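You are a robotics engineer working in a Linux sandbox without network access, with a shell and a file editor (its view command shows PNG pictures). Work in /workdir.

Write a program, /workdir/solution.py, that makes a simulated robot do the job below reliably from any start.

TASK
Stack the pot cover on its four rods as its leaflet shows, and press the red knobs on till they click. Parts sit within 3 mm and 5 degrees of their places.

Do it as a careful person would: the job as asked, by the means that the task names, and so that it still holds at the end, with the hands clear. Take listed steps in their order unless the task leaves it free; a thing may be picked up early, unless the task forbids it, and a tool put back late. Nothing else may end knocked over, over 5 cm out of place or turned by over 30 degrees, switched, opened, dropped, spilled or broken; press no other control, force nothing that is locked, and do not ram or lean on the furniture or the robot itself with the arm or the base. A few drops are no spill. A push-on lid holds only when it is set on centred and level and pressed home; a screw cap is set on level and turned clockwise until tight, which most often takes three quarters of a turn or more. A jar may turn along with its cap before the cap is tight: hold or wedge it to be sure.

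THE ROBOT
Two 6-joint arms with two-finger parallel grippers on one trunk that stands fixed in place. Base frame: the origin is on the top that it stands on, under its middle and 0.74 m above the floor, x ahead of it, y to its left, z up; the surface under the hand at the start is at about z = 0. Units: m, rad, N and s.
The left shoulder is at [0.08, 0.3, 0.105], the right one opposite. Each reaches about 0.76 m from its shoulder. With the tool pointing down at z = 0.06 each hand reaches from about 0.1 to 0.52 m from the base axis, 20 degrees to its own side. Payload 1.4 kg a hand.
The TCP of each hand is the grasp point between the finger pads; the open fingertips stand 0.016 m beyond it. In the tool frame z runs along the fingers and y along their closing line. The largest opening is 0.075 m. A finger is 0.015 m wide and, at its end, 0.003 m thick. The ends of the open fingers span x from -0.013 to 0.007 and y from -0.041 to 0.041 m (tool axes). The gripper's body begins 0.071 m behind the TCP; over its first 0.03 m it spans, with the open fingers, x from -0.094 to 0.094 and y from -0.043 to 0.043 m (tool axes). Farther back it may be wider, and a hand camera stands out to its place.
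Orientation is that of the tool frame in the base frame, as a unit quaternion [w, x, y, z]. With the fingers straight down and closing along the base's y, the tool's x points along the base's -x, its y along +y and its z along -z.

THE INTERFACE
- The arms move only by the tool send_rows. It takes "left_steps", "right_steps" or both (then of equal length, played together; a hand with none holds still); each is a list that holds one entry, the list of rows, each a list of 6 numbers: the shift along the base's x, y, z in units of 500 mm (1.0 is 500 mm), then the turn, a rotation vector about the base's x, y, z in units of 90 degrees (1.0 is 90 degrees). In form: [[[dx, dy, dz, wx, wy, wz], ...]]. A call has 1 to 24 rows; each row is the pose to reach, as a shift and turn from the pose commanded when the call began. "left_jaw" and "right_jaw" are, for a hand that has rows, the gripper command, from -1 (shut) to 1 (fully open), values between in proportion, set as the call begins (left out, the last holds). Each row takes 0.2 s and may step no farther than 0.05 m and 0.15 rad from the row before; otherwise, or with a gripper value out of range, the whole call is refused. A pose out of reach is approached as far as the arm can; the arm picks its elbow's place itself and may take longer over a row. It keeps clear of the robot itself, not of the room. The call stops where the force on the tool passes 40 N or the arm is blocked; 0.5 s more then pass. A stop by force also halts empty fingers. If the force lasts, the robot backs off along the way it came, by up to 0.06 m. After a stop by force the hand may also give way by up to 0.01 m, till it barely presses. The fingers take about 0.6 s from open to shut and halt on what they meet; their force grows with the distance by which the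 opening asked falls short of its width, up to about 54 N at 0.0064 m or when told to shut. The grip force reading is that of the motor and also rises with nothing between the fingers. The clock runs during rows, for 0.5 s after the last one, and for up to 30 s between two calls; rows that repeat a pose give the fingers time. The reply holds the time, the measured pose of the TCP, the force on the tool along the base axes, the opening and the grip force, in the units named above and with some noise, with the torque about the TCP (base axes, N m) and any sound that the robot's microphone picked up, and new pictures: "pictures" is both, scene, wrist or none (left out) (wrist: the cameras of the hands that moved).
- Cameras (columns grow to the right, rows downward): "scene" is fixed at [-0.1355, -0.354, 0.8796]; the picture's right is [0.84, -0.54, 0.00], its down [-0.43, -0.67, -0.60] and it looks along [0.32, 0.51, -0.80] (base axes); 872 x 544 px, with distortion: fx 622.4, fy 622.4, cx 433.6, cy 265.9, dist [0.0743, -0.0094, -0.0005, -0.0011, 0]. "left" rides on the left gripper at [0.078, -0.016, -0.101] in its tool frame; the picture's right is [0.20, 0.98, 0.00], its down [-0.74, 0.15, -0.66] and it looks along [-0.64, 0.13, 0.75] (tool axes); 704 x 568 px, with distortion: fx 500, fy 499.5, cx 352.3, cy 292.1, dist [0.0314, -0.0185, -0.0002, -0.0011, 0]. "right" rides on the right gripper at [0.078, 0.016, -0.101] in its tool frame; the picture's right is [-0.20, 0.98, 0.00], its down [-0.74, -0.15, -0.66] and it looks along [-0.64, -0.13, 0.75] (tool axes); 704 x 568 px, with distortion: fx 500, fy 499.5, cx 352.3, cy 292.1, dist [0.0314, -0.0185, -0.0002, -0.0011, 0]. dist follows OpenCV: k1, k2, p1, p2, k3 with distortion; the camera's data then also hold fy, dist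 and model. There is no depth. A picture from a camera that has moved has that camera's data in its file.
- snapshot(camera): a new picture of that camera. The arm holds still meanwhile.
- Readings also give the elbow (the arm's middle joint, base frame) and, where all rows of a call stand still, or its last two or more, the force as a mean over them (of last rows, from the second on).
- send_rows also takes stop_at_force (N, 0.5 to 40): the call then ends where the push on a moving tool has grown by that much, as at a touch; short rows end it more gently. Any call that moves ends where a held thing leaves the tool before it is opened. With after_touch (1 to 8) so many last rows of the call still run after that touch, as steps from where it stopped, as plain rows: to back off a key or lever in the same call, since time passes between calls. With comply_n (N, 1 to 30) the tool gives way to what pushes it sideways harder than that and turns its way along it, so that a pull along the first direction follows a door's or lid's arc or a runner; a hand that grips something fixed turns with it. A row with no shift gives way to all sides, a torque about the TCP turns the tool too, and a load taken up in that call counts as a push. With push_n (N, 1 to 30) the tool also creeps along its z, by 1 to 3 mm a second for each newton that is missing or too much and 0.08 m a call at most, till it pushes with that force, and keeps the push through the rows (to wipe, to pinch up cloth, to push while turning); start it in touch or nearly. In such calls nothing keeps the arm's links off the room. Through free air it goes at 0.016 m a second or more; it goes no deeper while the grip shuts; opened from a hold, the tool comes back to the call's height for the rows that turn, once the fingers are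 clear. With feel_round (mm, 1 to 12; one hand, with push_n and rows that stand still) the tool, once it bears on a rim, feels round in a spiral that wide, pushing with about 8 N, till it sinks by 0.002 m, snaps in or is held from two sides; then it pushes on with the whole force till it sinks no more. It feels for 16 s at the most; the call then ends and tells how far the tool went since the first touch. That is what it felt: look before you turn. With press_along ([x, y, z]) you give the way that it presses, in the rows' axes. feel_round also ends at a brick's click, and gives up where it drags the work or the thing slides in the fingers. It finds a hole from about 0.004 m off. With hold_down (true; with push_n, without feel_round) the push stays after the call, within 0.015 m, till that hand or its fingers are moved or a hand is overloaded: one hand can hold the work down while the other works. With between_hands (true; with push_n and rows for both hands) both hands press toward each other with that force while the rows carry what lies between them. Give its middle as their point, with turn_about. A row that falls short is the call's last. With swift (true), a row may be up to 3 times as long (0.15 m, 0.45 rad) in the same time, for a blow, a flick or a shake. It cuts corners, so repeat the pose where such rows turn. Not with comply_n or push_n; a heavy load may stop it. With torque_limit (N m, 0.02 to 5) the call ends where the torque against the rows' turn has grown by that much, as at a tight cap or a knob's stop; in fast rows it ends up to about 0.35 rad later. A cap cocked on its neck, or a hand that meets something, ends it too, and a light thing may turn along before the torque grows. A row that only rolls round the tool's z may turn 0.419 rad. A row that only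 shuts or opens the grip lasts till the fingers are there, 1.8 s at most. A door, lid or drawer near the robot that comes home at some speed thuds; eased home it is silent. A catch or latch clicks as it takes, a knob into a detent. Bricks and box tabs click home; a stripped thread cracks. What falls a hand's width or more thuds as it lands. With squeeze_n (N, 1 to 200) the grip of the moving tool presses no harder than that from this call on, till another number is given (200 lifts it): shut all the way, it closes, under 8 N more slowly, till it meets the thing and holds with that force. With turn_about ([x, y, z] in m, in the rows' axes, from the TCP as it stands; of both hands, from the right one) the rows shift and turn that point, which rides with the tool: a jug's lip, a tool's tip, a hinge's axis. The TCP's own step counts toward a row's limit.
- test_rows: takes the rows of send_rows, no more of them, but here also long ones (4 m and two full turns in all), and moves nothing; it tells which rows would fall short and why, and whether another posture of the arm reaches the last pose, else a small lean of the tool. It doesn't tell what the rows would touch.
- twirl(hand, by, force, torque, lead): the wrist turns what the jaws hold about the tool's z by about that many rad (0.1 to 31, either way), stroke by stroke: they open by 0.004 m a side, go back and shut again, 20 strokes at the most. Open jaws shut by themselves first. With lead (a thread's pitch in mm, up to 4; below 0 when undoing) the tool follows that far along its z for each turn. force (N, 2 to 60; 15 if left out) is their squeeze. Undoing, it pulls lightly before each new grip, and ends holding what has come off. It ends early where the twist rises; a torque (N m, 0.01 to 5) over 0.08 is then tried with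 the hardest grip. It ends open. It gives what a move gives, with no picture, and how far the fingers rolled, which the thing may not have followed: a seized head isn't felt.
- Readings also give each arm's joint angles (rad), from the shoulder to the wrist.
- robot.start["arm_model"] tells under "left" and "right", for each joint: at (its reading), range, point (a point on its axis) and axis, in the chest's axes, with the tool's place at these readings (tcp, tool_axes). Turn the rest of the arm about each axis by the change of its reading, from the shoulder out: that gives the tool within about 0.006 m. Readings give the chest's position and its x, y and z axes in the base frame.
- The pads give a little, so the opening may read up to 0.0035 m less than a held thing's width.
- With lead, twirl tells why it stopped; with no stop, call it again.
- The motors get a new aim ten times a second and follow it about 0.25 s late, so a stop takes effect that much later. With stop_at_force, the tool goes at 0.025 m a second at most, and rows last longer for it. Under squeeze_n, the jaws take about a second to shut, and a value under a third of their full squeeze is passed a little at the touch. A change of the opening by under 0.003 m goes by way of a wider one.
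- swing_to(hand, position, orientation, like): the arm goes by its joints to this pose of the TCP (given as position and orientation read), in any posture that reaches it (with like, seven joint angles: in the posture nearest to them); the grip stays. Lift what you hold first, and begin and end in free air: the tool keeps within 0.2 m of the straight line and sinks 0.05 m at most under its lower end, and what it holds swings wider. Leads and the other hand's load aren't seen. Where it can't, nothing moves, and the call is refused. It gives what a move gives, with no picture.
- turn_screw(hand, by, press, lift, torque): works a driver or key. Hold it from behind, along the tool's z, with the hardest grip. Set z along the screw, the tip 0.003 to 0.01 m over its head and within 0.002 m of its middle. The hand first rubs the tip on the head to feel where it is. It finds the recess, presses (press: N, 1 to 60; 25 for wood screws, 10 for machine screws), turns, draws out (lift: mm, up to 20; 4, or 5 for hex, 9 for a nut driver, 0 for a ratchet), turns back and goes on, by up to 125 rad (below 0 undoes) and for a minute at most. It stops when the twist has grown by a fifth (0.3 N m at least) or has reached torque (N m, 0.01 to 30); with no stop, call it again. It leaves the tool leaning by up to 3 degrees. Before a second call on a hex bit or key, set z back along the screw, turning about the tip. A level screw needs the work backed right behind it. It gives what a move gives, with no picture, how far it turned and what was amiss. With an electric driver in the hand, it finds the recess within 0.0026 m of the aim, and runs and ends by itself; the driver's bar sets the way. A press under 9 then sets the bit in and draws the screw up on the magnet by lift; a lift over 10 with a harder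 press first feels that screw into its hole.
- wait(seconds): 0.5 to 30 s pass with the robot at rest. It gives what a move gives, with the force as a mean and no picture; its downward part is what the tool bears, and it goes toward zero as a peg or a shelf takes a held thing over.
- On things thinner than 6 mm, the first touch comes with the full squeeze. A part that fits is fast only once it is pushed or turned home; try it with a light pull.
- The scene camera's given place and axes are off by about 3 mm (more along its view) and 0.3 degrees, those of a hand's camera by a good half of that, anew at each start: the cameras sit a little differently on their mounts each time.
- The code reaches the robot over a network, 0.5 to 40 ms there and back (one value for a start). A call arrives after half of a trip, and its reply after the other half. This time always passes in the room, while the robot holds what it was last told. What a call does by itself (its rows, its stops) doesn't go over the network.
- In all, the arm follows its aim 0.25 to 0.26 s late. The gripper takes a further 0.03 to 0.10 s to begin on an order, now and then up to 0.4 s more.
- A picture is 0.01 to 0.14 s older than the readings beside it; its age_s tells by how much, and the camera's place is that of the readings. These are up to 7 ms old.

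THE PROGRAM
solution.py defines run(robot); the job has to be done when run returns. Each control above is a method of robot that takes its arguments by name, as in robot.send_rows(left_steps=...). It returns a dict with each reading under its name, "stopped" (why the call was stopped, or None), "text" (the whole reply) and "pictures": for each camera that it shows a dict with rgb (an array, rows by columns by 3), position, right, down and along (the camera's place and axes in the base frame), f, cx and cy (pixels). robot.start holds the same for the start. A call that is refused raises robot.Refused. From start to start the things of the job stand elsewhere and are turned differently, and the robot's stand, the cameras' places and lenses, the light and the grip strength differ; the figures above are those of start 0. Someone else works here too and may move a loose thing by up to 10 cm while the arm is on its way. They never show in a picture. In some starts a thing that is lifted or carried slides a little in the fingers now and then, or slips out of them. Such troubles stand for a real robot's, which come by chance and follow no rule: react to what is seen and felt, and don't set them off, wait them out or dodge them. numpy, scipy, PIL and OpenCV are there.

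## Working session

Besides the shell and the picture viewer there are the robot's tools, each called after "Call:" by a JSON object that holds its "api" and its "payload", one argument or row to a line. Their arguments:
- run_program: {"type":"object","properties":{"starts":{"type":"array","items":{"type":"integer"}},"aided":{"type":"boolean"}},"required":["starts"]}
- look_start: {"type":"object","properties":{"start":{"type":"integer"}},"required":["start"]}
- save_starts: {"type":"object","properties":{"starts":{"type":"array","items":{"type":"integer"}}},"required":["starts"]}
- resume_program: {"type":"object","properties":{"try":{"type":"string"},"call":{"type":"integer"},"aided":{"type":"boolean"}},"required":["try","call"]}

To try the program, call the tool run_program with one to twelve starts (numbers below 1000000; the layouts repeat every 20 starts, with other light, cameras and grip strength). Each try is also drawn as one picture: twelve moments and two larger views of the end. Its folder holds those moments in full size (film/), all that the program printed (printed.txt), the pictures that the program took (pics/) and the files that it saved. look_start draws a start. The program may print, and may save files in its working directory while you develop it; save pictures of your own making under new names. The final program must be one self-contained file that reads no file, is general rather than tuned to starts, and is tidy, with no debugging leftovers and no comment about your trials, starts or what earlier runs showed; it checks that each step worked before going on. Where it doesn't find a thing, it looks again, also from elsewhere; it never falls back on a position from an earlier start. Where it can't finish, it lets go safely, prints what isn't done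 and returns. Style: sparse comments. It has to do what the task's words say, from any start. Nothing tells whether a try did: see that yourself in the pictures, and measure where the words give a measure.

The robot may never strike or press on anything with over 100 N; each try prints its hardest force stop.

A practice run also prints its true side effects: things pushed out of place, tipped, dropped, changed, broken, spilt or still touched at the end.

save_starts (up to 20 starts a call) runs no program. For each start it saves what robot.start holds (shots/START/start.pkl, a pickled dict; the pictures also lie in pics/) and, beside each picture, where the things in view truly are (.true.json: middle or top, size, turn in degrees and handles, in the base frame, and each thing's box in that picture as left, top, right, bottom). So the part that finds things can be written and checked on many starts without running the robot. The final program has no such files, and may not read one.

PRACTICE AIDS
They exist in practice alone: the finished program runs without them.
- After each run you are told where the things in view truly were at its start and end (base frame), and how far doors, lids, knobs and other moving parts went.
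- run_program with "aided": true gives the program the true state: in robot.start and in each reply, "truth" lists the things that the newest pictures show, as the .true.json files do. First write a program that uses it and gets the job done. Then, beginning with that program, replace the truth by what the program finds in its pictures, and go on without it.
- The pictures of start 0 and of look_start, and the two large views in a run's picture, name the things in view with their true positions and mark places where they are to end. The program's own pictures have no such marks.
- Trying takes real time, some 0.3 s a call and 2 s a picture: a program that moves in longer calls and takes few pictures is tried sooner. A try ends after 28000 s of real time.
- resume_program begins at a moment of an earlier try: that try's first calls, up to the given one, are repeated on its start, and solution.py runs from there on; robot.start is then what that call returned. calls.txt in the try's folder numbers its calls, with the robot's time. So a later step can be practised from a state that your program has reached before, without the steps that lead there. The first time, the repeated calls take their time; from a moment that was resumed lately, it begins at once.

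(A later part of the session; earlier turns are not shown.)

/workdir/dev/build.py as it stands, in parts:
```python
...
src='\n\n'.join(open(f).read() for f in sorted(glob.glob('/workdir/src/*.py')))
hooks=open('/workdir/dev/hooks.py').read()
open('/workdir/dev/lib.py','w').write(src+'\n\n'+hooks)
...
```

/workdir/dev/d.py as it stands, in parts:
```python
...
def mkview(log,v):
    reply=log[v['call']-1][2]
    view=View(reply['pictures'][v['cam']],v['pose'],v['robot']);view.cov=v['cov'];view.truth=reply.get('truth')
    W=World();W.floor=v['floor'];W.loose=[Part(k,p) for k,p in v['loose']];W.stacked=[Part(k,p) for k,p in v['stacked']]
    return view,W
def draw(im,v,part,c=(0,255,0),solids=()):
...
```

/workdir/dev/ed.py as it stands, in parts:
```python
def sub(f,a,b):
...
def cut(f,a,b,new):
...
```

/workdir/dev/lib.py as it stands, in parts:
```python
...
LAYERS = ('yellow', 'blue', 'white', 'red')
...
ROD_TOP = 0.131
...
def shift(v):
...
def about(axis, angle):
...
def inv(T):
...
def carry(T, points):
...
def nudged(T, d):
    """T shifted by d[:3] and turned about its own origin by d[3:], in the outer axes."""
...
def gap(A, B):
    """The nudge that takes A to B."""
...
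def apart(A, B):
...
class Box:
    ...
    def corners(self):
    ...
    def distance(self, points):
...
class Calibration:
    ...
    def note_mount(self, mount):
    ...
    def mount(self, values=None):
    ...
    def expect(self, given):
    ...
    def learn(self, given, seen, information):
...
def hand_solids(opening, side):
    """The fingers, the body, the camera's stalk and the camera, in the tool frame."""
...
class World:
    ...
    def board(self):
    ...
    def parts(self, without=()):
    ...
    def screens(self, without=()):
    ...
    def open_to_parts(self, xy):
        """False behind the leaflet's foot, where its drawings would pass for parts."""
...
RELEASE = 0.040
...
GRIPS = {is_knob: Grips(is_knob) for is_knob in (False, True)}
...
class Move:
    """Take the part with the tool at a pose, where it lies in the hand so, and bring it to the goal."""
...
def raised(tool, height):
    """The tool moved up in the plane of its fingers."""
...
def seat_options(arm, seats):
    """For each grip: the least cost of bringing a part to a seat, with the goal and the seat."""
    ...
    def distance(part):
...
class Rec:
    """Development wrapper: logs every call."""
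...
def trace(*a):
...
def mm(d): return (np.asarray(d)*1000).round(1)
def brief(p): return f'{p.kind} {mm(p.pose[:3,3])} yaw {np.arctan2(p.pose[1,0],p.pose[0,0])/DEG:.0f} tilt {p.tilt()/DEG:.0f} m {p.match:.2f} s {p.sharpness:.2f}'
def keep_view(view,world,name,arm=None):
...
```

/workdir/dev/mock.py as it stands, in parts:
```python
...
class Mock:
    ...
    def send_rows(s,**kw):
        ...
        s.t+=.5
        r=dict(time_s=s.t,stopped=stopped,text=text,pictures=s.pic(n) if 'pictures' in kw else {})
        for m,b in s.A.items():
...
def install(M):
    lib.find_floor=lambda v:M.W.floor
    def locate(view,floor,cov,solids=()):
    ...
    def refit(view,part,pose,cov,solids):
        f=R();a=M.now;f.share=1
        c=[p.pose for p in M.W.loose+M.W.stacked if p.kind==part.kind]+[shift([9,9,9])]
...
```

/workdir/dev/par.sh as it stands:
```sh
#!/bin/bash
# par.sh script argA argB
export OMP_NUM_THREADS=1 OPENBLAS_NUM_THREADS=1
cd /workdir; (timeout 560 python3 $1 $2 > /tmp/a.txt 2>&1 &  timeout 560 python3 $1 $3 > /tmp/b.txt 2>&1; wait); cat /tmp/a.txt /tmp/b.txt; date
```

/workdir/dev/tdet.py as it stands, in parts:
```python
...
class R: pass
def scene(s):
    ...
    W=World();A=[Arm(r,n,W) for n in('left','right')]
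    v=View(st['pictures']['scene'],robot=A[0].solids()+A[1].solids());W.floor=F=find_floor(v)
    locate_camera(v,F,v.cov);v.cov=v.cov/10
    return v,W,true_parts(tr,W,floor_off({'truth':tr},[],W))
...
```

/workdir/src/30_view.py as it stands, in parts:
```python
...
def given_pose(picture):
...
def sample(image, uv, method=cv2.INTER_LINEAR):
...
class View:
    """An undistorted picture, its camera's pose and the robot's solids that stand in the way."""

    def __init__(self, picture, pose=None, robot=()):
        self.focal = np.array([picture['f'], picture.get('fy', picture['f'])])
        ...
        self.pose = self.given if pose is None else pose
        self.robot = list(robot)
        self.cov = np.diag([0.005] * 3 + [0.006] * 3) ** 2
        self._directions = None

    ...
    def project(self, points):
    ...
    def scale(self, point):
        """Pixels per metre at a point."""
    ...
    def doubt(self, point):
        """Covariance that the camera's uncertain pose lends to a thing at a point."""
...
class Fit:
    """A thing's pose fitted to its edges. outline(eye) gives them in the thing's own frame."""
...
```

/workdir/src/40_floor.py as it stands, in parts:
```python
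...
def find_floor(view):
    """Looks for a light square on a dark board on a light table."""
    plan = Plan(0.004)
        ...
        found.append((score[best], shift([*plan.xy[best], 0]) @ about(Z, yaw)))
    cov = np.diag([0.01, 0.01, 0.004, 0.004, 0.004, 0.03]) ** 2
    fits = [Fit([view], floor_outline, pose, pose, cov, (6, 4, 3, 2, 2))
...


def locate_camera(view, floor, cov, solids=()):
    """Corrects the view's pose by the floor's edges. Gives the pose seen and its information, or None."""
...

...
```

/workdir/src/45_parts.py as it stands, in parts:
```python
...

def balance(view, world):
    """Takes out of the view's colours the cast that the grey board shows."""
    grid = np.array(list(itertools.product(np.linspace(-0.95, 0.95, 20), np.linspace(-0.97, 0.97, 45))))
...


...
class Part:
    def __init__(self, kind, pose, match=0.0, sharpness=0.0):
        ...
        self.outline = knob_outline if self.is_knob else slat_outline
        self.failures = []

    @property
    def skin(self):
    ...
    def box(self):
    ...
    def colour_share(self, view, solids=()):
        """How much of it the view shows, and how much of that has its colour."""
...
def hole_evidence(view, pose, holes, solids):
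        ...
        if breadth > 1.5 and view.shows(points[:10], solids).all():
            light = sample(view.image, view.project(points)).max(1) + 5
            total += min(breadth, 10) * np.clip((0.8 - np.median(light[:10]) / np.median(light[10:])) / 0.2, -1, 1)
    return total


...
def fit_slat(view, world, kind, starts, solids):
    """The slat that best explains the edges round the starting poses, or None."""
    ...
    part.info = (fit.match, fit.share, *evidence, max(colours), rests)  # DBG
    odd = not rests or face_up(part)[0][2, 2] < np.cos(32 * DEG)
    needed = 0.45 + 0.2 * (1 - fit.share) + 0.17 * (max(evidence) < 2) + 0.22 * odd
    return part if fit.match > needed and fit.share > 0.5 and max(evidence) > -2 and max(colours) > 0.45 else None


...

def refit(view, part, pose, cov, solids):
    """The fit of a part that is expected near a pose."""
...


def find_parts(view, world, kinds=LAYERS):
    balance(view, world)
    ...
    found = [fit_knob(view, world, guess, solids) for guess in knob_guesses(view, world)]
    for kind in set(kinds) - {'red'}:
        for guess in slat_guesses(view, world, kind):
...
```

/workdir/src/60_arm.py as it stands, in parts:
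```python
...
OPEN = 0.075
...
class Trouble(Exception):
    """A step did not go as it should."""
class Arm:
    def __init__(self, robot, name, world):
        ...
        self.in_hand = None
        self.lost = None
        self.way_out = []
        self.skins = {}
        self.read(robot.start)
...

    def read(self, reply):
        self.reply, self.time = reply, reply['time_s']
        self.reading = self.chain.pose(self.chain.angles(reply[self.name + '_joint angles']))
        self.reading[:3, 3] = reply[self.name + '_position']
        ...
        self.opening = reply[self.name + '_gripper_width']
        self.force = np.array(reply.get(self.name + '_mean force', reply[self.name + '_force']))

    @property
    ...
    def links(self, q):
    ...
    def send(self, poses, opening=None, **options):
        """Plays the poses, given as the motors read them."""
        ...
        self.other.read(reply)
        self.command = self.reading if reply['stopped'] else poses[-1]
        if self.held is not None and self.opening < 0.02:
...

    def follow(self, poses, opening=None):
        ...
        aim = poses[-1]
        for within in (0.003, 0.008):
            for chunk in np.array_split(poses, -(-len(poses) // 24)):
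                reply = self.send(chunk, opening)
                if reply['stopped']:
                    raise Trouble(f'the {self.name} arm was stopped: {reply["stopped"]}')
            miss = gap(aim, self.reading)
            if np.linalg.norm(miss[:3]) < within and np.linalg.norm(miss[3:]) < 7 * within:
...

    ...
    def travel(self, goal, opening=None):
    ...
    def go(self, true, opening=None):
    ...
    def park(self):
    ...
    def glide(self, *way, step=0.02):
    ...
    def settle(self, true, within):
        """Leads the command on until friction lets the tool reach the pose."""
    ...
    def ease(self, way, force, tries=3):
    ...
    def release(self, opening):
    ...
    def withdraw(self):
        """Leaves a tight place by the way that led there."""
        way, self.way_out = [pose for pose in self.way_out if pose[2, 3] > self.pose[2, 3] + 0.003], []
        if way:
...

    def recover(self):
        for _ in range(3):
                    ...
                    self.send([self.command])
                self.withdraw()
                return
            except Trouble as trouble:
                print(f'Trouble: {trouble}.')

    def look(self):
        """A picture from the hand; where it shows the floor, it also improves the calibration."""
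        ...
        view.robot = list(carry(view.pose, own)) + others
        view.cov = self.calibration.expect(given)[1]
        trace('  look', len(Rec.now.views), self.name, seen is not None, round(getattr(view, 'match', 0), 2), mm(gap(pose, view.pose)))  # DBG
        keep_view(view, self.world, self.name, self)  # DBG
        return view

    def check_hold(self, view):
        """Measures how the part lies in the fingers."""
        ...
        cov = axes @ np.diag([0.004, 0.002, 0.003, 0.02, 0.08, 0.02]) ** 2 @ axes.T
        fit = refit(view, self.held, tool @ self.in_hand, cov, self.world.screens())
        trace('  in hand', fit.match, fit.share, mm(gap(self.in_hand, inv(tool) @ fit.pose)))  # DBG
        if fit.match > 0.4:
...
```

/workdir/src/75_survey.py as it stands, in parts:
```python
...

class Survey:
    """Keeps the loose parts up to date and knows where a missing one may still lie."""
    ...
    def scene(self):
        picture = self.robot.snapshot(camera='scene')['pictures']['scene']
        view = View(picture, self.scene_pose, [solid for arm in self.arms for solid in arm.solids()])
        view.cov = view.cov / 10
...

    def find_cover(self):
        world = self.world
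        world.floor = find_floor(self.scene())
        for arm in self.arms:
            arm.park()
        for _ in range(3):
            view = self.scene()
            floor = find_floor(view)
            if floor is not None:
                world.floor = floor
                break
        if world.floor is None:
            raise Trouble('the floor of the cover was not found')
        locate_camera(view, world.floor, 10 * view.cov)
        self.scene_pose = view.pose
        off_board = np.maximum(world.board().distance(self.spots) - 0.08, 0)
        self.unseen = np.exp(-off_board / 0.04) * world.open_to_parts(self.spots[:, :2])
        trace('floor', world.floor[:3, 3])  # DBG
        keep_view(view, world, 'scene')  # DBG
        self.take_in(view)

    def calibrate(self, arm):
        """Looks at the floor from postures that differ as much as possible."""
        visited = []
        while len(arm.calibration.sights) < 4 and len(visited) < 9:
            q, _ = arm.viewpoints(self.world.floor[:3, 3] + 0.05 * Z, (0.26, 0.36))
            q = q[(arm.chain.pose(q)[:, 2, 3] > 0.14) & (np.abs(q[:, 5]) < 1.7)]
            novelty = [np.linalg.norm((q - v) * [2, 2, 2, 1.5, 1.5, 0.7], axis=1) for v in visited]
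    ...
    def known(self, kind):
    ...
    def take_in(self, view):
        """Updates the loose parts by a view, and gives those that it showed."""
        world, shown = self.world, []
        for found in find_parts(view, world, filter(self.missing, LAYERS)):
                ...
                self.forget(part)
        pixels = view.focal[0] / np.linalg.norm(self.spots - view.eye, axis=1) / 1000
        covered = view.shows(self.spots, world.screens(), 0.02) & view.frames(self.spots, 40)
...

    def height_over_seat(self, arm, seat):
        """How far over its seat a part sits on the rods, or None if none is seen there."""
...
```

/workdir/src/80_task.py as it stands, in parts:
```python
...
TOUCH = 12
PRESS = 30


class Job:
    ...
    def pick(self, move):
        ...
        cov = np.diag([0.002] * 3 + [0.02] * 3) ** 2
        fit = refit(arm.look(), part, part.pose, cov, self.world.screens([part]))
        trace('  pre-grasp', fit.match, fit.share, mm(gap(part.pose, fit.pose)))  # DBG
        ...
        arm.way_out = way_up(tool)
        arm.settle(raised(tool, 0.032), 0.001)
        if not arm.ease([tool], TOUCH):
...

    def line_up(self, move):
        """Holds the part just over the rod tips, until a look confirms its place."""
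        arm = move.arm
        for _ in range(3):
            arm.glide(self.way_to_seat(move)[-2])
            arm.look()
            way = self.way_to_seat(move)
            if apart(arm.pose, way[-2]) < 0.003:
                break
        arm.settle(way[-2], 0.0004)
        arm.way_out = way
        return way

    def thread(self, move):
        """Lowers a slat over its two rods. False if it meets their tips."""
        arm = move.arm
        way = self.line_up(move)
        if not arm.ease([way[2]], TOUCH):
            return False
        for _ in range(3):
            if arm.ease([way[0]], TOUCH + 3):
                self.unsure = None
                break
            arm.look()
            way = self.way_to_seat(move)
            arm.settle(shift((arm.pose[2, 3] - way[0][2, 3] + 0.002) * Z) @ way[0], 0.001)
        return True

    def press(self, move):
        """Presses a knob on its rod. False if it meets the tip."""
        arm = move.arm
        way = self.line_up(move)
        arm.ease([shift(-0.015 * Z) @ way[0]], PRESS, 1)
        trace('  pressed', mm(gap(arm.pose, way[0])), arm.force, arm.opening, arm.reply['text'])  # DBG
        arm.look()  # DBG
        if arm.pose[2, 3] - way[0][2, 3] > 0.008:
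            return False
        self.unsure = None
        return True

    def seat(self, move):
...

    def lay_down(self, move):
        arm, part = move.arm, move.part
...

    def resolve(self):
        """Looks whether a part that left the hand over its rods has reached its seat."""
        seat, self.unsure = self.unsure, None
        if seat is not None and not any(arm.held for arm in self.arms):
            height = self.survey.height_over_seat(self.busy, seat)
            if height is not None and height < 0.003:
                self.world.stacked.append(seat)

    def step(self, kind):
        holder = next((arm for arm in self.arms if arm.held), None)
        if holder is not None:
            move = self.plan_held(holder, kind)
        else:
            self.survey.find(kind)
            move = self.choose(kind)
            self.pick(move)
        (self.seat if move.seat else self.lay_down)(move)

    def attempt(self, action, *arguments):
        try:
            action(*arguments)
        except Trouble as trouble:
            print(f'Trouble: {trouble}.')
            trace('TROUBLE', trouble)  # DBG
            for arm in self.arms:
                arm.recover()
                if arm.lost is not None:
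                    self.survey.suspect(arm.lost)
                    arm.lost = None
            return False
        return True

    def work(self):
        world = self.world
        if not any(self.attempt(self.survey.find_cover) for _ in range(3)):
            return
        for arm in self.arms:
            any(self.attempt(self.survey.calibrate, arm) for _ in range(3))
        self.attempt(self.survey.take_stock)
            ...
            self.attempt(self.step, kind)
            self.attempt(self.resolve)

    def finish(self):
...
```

```bash
cd /workdir && cat > /tmp/e.py <<'EOF'
import sys; sys.path.insert(0,'/workdir/dev')
from ed import *
f='45_parts.py'
cut(f,"            light = sample(view.image","    return total",'''            light = sample(view.image, view.project(points)) + 10
            ratio = (np.median(light[:10], 0) / np.median(light[10:], 0)).min()
            total += min(breadth, 10) * np.clip((0.84 - ratio) / 0.14, -1, 1)
''')
sub(f,"        self.failures = []\n","        self.failures = []\n        self.certain = True\n")
sub(f,"    odd = not rests","    part.certain = max(evidence) > 2 or part.kind != 'white'\n    odd = not rests")
sub(f,"0.17 * (max(evidence) < 2)","0.1 * (max(evidence) < 2) + 0.1 * (not part.certain)")
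sub(f,"    for kind in set(kinds) - {'red'}:","""    found += [fit_slat(view, world, part.kind, [part.pose], solids) for part in world.loose
              if not part.is_knob and part.colour_share(view, solids)[0] > 0.5]
    for kind in sorted(set(kinds) - {'red'}):""")
cut(f,"def refit(","def find_parts",'''def refit(view, part, starts, cov, solids):
    """The best fit of a part that is expected near the first of the poses, or else near another."""
    pixels = view.scale(starts[0][:3, 3]) / 1000
    reaches = np.maximum(np.array([4, 3, 2, 1.5, 1, 0.7, 0.7]) * pixels, 2)
    fits = [Fit([view], part.outline, starts[0], starts[0], cov, reaches[3:], solids)]
    fits += [Fit([view], part.outline, pose, pose, cov, reaches, solids) for pose in starts]
    enough = max(0.8 * fits[0].count, 12)
    return max(fits, key=lambda fit: fit.match * min(fit.count / enough, 1) - 3 * apart(fit.pose, starts[0]))


''')
f='40_floor.py'
cut(f,"    cov = np.diag([0.01, 0.01, 0.004, 0.004","def locate_camera",'''    cov = np.diag([0.01, 0.01, 0.003, 0.003, 0.003, 0.03]) ** 2
    fits = [Fit([view], floor_outline, pose, pose, cov + view.doubt(pose[:3, 3]),
                np.maximum(np.array([10, 7, 5, 3, 2, 1]) * view.scale(pose[:3, 3]) / 1000, 2))
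            for _, pose in sorted(found, key=lambda f: -f[0])[:3]]
    best = max(fits, key=lambda fit: fit.match)
    floor = shift([*best.pose[:2, 3], 0]) @ about(Z, np.arctan2(best.pose[1, 0], best.pose[0, 0]))
    return (best.match - 0.3) * best.count, floor


''')
sub(f,'"""Looks for a light square on a dark board on a light table."""','"""Looks for a light square on a dark board on a light table. Gives the evidence for it and its pose."""')
f='60_arm.py'
sub(f,"(0.003, 0.008):","(0.005, 0.008):")
sub(f,"        self.lost = None\n","        self.lost = None\n        self.clicked = False\n")
sub(f,"        self.command = self.reading if reply","        self.clicked |= any(word in str(reply.get('heard')) for word in ('snap', 'click'))\n        self.command = self.reading if reply")
sub(f,"        self.reply, self.time = reply, reply['time_s']\n","        self.time = reply['time_s']\n")
sub(f,"reply[self.name + '_force']))\n","reply[self.name + '_force']))  # DBG\n")
sub(f,"        fit = refit(view, self.held, tool @ self.in_hand, cov, self.world.screens())\n","""        slides = [(0, 0, 0), (7, 0, 0), (-7, 0, 0), (0, 6, 0), (0, 2, 150), (0, 2, -150)]
        wide = itertools.product((0, -14, -7, 7, 14), (0, 8), (0, -450, -300, -150, 150, 300, 450))
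        for guesses in (slides, wide):
            starts = [tool @ nudged(self.in_hand, np.array([x, 0, z, 0, a, 0]) / 1000) for x, z, a in guesses]
            fit = refit(view, self.held, starts, cov, self.world.screens())
            if fit.match > 0.55:
                break
""")
sub(f,"        view.cov = self.calibration.expect(given)[1]\n","        view.cov = self.calibration.expect(given)[1]\n        balance(view, self.world)\n")
sub(f,"""                if reply['stopped']:
                    raise""","""                if reply['stopped']:
                    self.way_out = self.way_out or [shift(0.03 * Z) @ self.pose]
                    raise""")
cut(f,"        way, self.way_out = [pose","    def recover",'''        way = [pose for pose in self.way_out if pose[2, 3] > self.pose[2, 3] + 0.003]
        if way:
            self.glide(*way, step=0.014)
        self.way_out = []

''')
sub(f,"""                self.withdraw()
                return
            except Trouble as trouble:
                print(f'Trouble: {trouble}.')
""","""                self.withdraw()
                return
            except Trouble as trouble:
                print(f'Trouble: {trouble}.')
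        self.way_out = []
""")
sub('45_parts.py',"    balance(view, world)\n    solids","    solids")
f='75_survey.py'
cut(f,"    def find_cover(","    def calibrate(",'''    def find_cover(self):
        """Finds the floor in the scene, before and after parking the arms, or else from a hand."""
        world, views = self.world, [self.scene()]
        for arm in self.arms:
            arm.park()
        views.append(self.scene())
        found = [find_floor(view) for view in views]
        for arm, heading in itertools.product(self.arms, (-0.6, 0.0)):
            if max(evidence for evidence, _ in found) < 15:
                arm.travel(np.array([arm.side * heading, -0.6, 1.3, 1.4, 0, 0]), OPEN)
                views.append(self.scene())
                found += [find_floor(views[-1]), find_floor(arm.picture())]
        evidence, floor = max(found, key=lambda f: f[0])
        trace('floor', floor[:3, 3], [round(e) for e, _ in found])  # DBG
        if evidence <= 0:
            raise Trouble('the floor of the cover was not found')
        world.floor = floor
        for view in views:
            if locate_camera(view, floor, 10 * view.cov):
                self.scene_pose = view.pose
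        off_board = np.maximum(world.board().distance(self.spots) - 0.08, 0)
        self.unseen = np.exp(-off_board / 0.04) * world.open_to_parts(self.spots[:, :2])
        for view in views:
            balance(view, world)
            self.take_in(view)

''')
sub(f,"        view = self.scene()\n        keep_view","        view = self.scene()\n        balance(view, self.world)\n        keep_view")
cut(f,"        world, shown = self.world, []","        pixels = view.focal",'''        world, shown, added = self.world, [], []
        for found in find_parts(view, world, filter(self.missing, LAYERS)):
            same = [part for part in self.known(found.kind) if part not in shown
                    and part.box().distance(found.pose[:3, 3]) < 0.008 / min(part.sharpness, found.sharpness, 1)]
            part = min(same, key=lambda p: apart(p.pose, found.pose), default=None)
            trace('    found', brief(found), 'new' if part is None else mm(found.pose[:3, 3] - part.pose[:3, 3]))  # DBG
            if part is None:
                refuted = sum(other.kind == found.kind and apart(other.pose, found.pose) < 0.01 for other in self.refuted)
                if refuted > found.certain + (found.sharpness > 1):
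                    continue
                part = found
                world.loose.append(part)
                added.append(part)
            elif found.sharpness > 0.7 * part.sharpness:
                part.pose, part.match, part.sharpness = found.pose, found.match, found.sharpness
            part.certain |= found.certain
            shown.append(part)
        for part in list(world.loose):
            share, colour = part.colour_share(view, world.screens([part]))
            if part not in shown and share > 0.7 and colour < 0.15:
                self.forget(part)
        for kind in LAYERS:
            def trust(part):
                moved = [apart(part.pose, new.pose) for new in added if new.kind == kind and part not in shown]
                return part.certain, min(moved + [0.13]), part.match + 0.1 * min(part.sharpness, 2)

            for part in sorted(self.known(kind), key=trust, reverse=True)[self.missing(kind):]:
                self.forget(part)
''')
cut(f,"    def height_over_seat(",None,'''    def sight_floor(self, arm, posture):
        """Improves an arm's calibration near a posture."""
        q, _ = arm.viewpoints(self.world.floor[:3, 3] + 0.06 * Z, (0.22, 0.28), (0.25 * arm.side, -0.3, 1))
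        k = arm.first_clear(q, np.linalg.norm(q - posture, axis=1))
        if k is not None:
            arm.travel(q[k])
            arm.look()

    def on_rods(self, view, seat):
        """The pose of the part that the view shows on the rods over a seat, or None."""
        solids = self.world.screens(self.world.loose)
        cov = np.diag([0.001, 0.001, 0.003, 0.03, 0.03, 0.01]) ** 2
        heights = np.arange(0, ROD_TOP + seat.half[2] - seat.pose[2, 3], 0.007)
        fit = refit(view, seat, shift(heights[:, None] * Z) @ seat.pose, cov, solids)
        colour = Part(seat.kind, fit.pose).colour_share(view, solids)[1]
        aside = np.linalg.norm(gap(seat.pose, fit.pose)[:2])
        trace('  on rods', fit.match, fit.share, colour, mm(gap(seat.pose, fit.pose)))  # DBG
        return fit.pose if fit.match > 0.42 and colour > 0.5 and aside < 0.004 else None
''')
f='80_task.py'
sub(f,"refit(arm.look(), part, part.pose, cov","refit(arm.look(), part, [part.pose], cov")
sub(f,"raised(tool, 0.032), 0.001)","raised(tool, 0.032), 0.0015)")
cut(f,"    def line_up(","    def lay_down(",'''    def line_up(self, move):
        """Holds the part just over the rod tips, until a look confirms its place."""
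        arm = move.arm
        for _ in range(3):
            arm.glide(self.way_to_seat(move)[-2])
            arm.look()
            way = self.way_to_seat(move)
            if apart(arm.pose, way[-2]) < 0.005:
                break
        arm.settle(way[-2], 0.0006)
        arm.way_out = way
        return way

    def thread(self, move):
        """Brings the part over the rods and a little way down them."""
        arm, seat = move.arm, move.seat
        for attempt in range(3):
            if attempt == 2:
                self.survey.sight_floor(arm, arm.q)
            arm.go(self.way_to_seat(move)[-1])
            self.unsure, arm.clicked = seat, False
            arm.look()
            way = self.line_up(move)
            arm.ease([way[2]], TOUCH, 1 if seat.is_knob else 2)
            if (arm.pose @ arm.in_hand)[2, 3] - seat.half[2] < ROD_TOP - 0.005:
                return
            arm.withdraw()
        move.part.failures.append((arm.name, arm.pose))
        raise Trouble(f'the {move.part.name} does not go over the rod tips')

    def bring_home(self, move):
        """Takes a threaded slat down to its seat, or presses a knob until it clicks. True if that was felt."""
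        arm = move.arm
        for depth in (0.005, 0.010, 0.016, 0.024):
            home = move.goal @ inv(arm.in_hand)
            if move.seat.is_knob:
                if not arm.clicked:
                    arm.ease([shift(-depth * Z) @ home], PRESS, 1)
                if arm.clicked:
                    arm.settle(home, 0.002)
                    return True
            elif arm.ease([home], TOUCH + 3):
                return True
            arm.look()
            home = move.goal @ inv(arm.in_hand)
            arm.settle(shift((arm.pose[2, 3] - home[2, 3] + 0.002) * Z) @ home, 0.001)
        return False

    def seat(self, move):
        """Brings a threaded part home, lets go and looks at it."""
        arm, seat = move.arm, move.seat
        felt = self.bring_home(move)
        arm.release(RELEASE)
        arm.withdraw()
        pose = self.survey.on_rods(arm.look(), seat)
        if not felt or (pose is not None and apart(pose, seat.pose) > SEATED):
            raise Trouble(f'the {seat.name} does not seem to be home')
        self.world.stacked.append(seat)
        self.unsure = None

    def regrip(self, seat, pose):
        """Takes hold of a part that sits on its rods short of home."""
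        options = [(cost, arm, grip, goal) for arm in self.arms
                   for cost, goal, _, grip in zip(*seat_options(arm, [seat]), GRIPS[seat.is_knob].poses)]
        cost, arm, grip, goal = min(options, key=lambda option: option[0])
        move = Move(cost, arm, Part(seat.kind, pose), inv(grip), goal=goal, seat=seat)
        self.busy, arm.in_hand, arm.clicked = arm, move.in_hand, False
        way = self.way_to_seat(move)
        tool = shift((pose[2, 3] - goal[2, 3]) * Z) @ way[0]
        arm.go(shift(max(tool[2, 3] + 0.032 - way[-1][2, 3], 0) * Z) @ way[-1], RELEASE)
        arm.way_out = way
        if not arm.ease([tool], TOUCH):
            raise Trouble(f'the fingers met something on their way to the {seat.name}')
        arm.grip(0)
        arm.held = move.part
        arm.look()
        return move

''')
cut(f,"    def resolve(","    def attempt(",'''    def resolve(self):
        """Finds out where a part is that left the hand over its rods, and brings it home if it is on them."""
        arm, seat = self.busy, self.unsure
        for _ in range(2):
            view = self.survey.close_view(arm, seat, arm.q)
            pose = self.survey.on_rods(view, seat)
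            if pose is not None:
                break
            self.survey.fruitless.append(view.pose)
        else:
            self.unsure = None
            return
        self.world.loose = [part for part in self.world.loose if apart(part.pose, pose) > 0.02]
        if apart(pose, seat.pose) < SEATED and (arm.clicked or not seat.is_knob):
            self.world.stacked.append(seat)
            self.unsure = None
        else:
            self.seat(self.regrip(seat, pose))

    def step(self, kind):
        holder = next((arm for arm in self.arms if arm.held), None)
        if holder is not None:
            move = self.plan_held(holder, kind)
        elif self.unsure is not None:
            self.resolve()
            return
        else:
            self.survey.find(kind)
            move = self.choose(kind)
            self.pick(move)
        self.unsure = None
        if move.seat is None:
            self.lay_down(move)
        else:
            self.thread(move)
            self.seat(move)

''')
sub(f,"            self.attempt(self.resolve)\n","")
sub(f,"PRESS = 30\n","PRESS = 32\nSEATED = 0.003\n")
f='60_arm.py'
cut(f,"    def look(self","    def check_hold",'''    def in_the_way(self, camera):
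        """The solids of the robot and its load that a camera on this hand, at this pose, may have before it."""
        tool = camera @ inv(self.calibration.mount())
        boxes = self.links(self.q)[:2] + ([Box(tool @ self.in_hand, self.held.half)] if self.held else [])
        return (self.other.solids() + list(carry(tool, hand_solids(self.opening, self.side)[:-2]))
                + [box.corners() for box in boxes])

    def picture(self):
        picture = self.send([self.command], pictures='wrist')['pictures'][self.name]
        given = given_pose(picture)
        self.calibration.note_mount(inv(self.reading) @ given)
        pose, cov = self.calibration.expect(given)
        return View(picture, pose, cov, self.in_the_way(pose))

    def look(self):
        """A view from the hand. It checks the hold and, where it shows the floor, improves the calibration."""
        view = self.picture()
        pose = view.pose  # DBG
        if self.held is not None:
            view.robot.pop()
            self.check_hold(view)
            view.robot = self.in_the_way(view.pose)
        seen = locate_camera(view, self.world.floor, view.cov, [box.corners() for box in self.world.parts()])
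        if seen is not None:
            before = self.calibration.mount()
            self.calibration.learn(view.given, *seen)
            if self.held is not None:
                self.in_hand = self.calibration.mount() @ inv(before) @ self.in_hand
            view.robot, view.cov = self.in_the_way(view.pose), self.calibration.expect(view.given)[1]
        balance(view, self.world)
        trace('  look', len(Rec.now.views), self.name, seen is not None, round(getattr(view, 'match', 0), 2), mm(gap(pose, view.pose)))  # DBG
        keep_view(view, self.world, self.name, self)  # DBG
        return view

''')
f='30_view.py'
sub(f,"picture, pose=None, robot=()):","picture, pose, cov, robot):")
sub(f,"""        self.robot = list(robot)
        self.cov = np.diag([0.005] * 3 + [0.006] * 3) ** 2
""","        self.cov, self.robot = cov, robot\n")
f='75_survey.py'
cut(f,"        view = View(picture, self.scene_pose,","    def find_cover","        return View(picture, self.scene_pose, SCENE_DOUBT, [solid for arm in self.arms for solid in arm.solids()])\n\n")
sub(f,"class Survey:","SCENE_DOUBT = np.diag([0.0016] * 3 + [0.002] * 3) ** 2\n\n\nclass Survey:")
sub('dev/d.py',"v['pose'],v['robot']);view.cov=v['cov'];","v['pose'],v['cov'],list(v['robot']));")
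sub('dev/d.py',"    return view,W","    balance(view,W)\n    return view,W")
sub('dev/tdet.py',"robot=A[0].solids()+A[1].solids());W.floor=F=find_floor(v)","None,SCENE_DOUBT,A[0].solids()+A[1].solids());v.ev,F=find_floor(v);W.floor=F")
sub('dev/tdet.py',"locate_camera(v,F,v.cov);v.cov=v.cov/10","locate_camera(v,F,10*v.cov);balance(v,W)")
sub('dev/mock.py',"lambda v:M.W.floor","lambda v:(99,M.W.floor)")
sub('dev/mock.py',"        f=R();a=M.now;f.share=1","        f=R();a=M.now;f.share=1;pose=pose[0]")
sub('dev/mock.py',"text=text,","heard=text,")
EOF
python3 /tmp/e.py && python3 dev/build.py dev; dev/par.sh dev/mock.py "[0]" "[41]"; python3 dev/tdet.py 007 005 shots
```

```text
0 10 sim 402 cpu 33 pics 70 [] []
41 10 sim 312 cpu 27 pics 61 [] ['the knob has left the fingers.']
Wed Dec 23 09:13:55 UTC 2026
007/41 OFF red [ 404.9 -265.7   24.9] yaw 30 tilt 96 m 0.70 s 1.34 d=[-7.1 -3.4 -1.1] true tilt 0 [0.7  1.   0.45 1.   1.  ]
007 found,false,off,miss,time [81.      0.      1.      0.     42.0692]
005/5 OFF red [ 264.2 -340.6   25.1] yaw -96 tilt 97 m 0.74 s 0.86 d=[ 2.1  7.7 -0.9] true tilt 0 [0.74 1.   0.38 1.   1.  ]
005 found,false,off,miss,time [46.      0.      1.      0.     17.8466]
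2 MISS white [395.8 312.9  27. ] tilt 0 share 0.87 px 0.6
11 OFF yellow [430.5 224.6  25.8] yaw 13 tilt 90 m 0.64 s 0.23 d=[10.7  2.  -1.2] true tilt 0 [ 0.64  0.75 -4.4   0.    1.    1.  ]
14 OFF yellow [180.5 101.8  15.3] yaw 93 tilt 0 m 0.63 s 0.54 d=[-7.1 -2.1 -4.7] true tilt 26 [ 0.63  1.   12.06 -1.2   1.    1.  ]
15 MISS white [340.1 -11.6  27. ] tilt 0 share 1.00 px 0.5
16 OFF blue [395.1 354.6  26.2] yaw 61 tilt 90 m 0.57 s 0.32 d=[14.1 25.  -0.8] true tilt 0 [ 0.57  0.91 -3.14  0.    0.99  1.  ]
16 MISS yellow [ 383.  -255.4   27. ] tilt 0 share 0.86 px 0.6
shots found,false,off,miss,time [142.       0.       3.       3.      28.7183]
```

```bash
cd /workdir && ls && ls src dev runs && wc -l src/*
```

```text
dev
pics
runs
shots
solution.py
src
start0
dev:
build.py
d.py
e2.py
ed.py
hooks.py
kin0.py
lib.py
mock.py
par.sh
rec.py
t1.py
t10.py
t2.py
t3.pkl
t3.py
t4.py
t5.py
t6.py
t7.py
t8.py
t9.py
tdet.py
tplan.py
tseat.py
u.py

runs:
002_start0
003_start11
003_start16
004_start11
005_start8
006_start8
007_start8

src:
00_head.py
10_geom.py
20_kin.py
30_view.py
40_floor.py
45_parts.py
50_world.py
60_arm.py
70_plan.py
75_survey.py
80_task.py
   34 src/00_head.py
   98 src/10_geom.py
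  135 src/20_kin.py
  188 src/30_view.py
  121 src/40_floor.py
  323 src/45_parts.py
  117 src/50_world.py
  307 src/60_arm.py
  252 src/70_plan.py
  201 src/75_survey.py
  276 src/80_task.py
 2052 total
```

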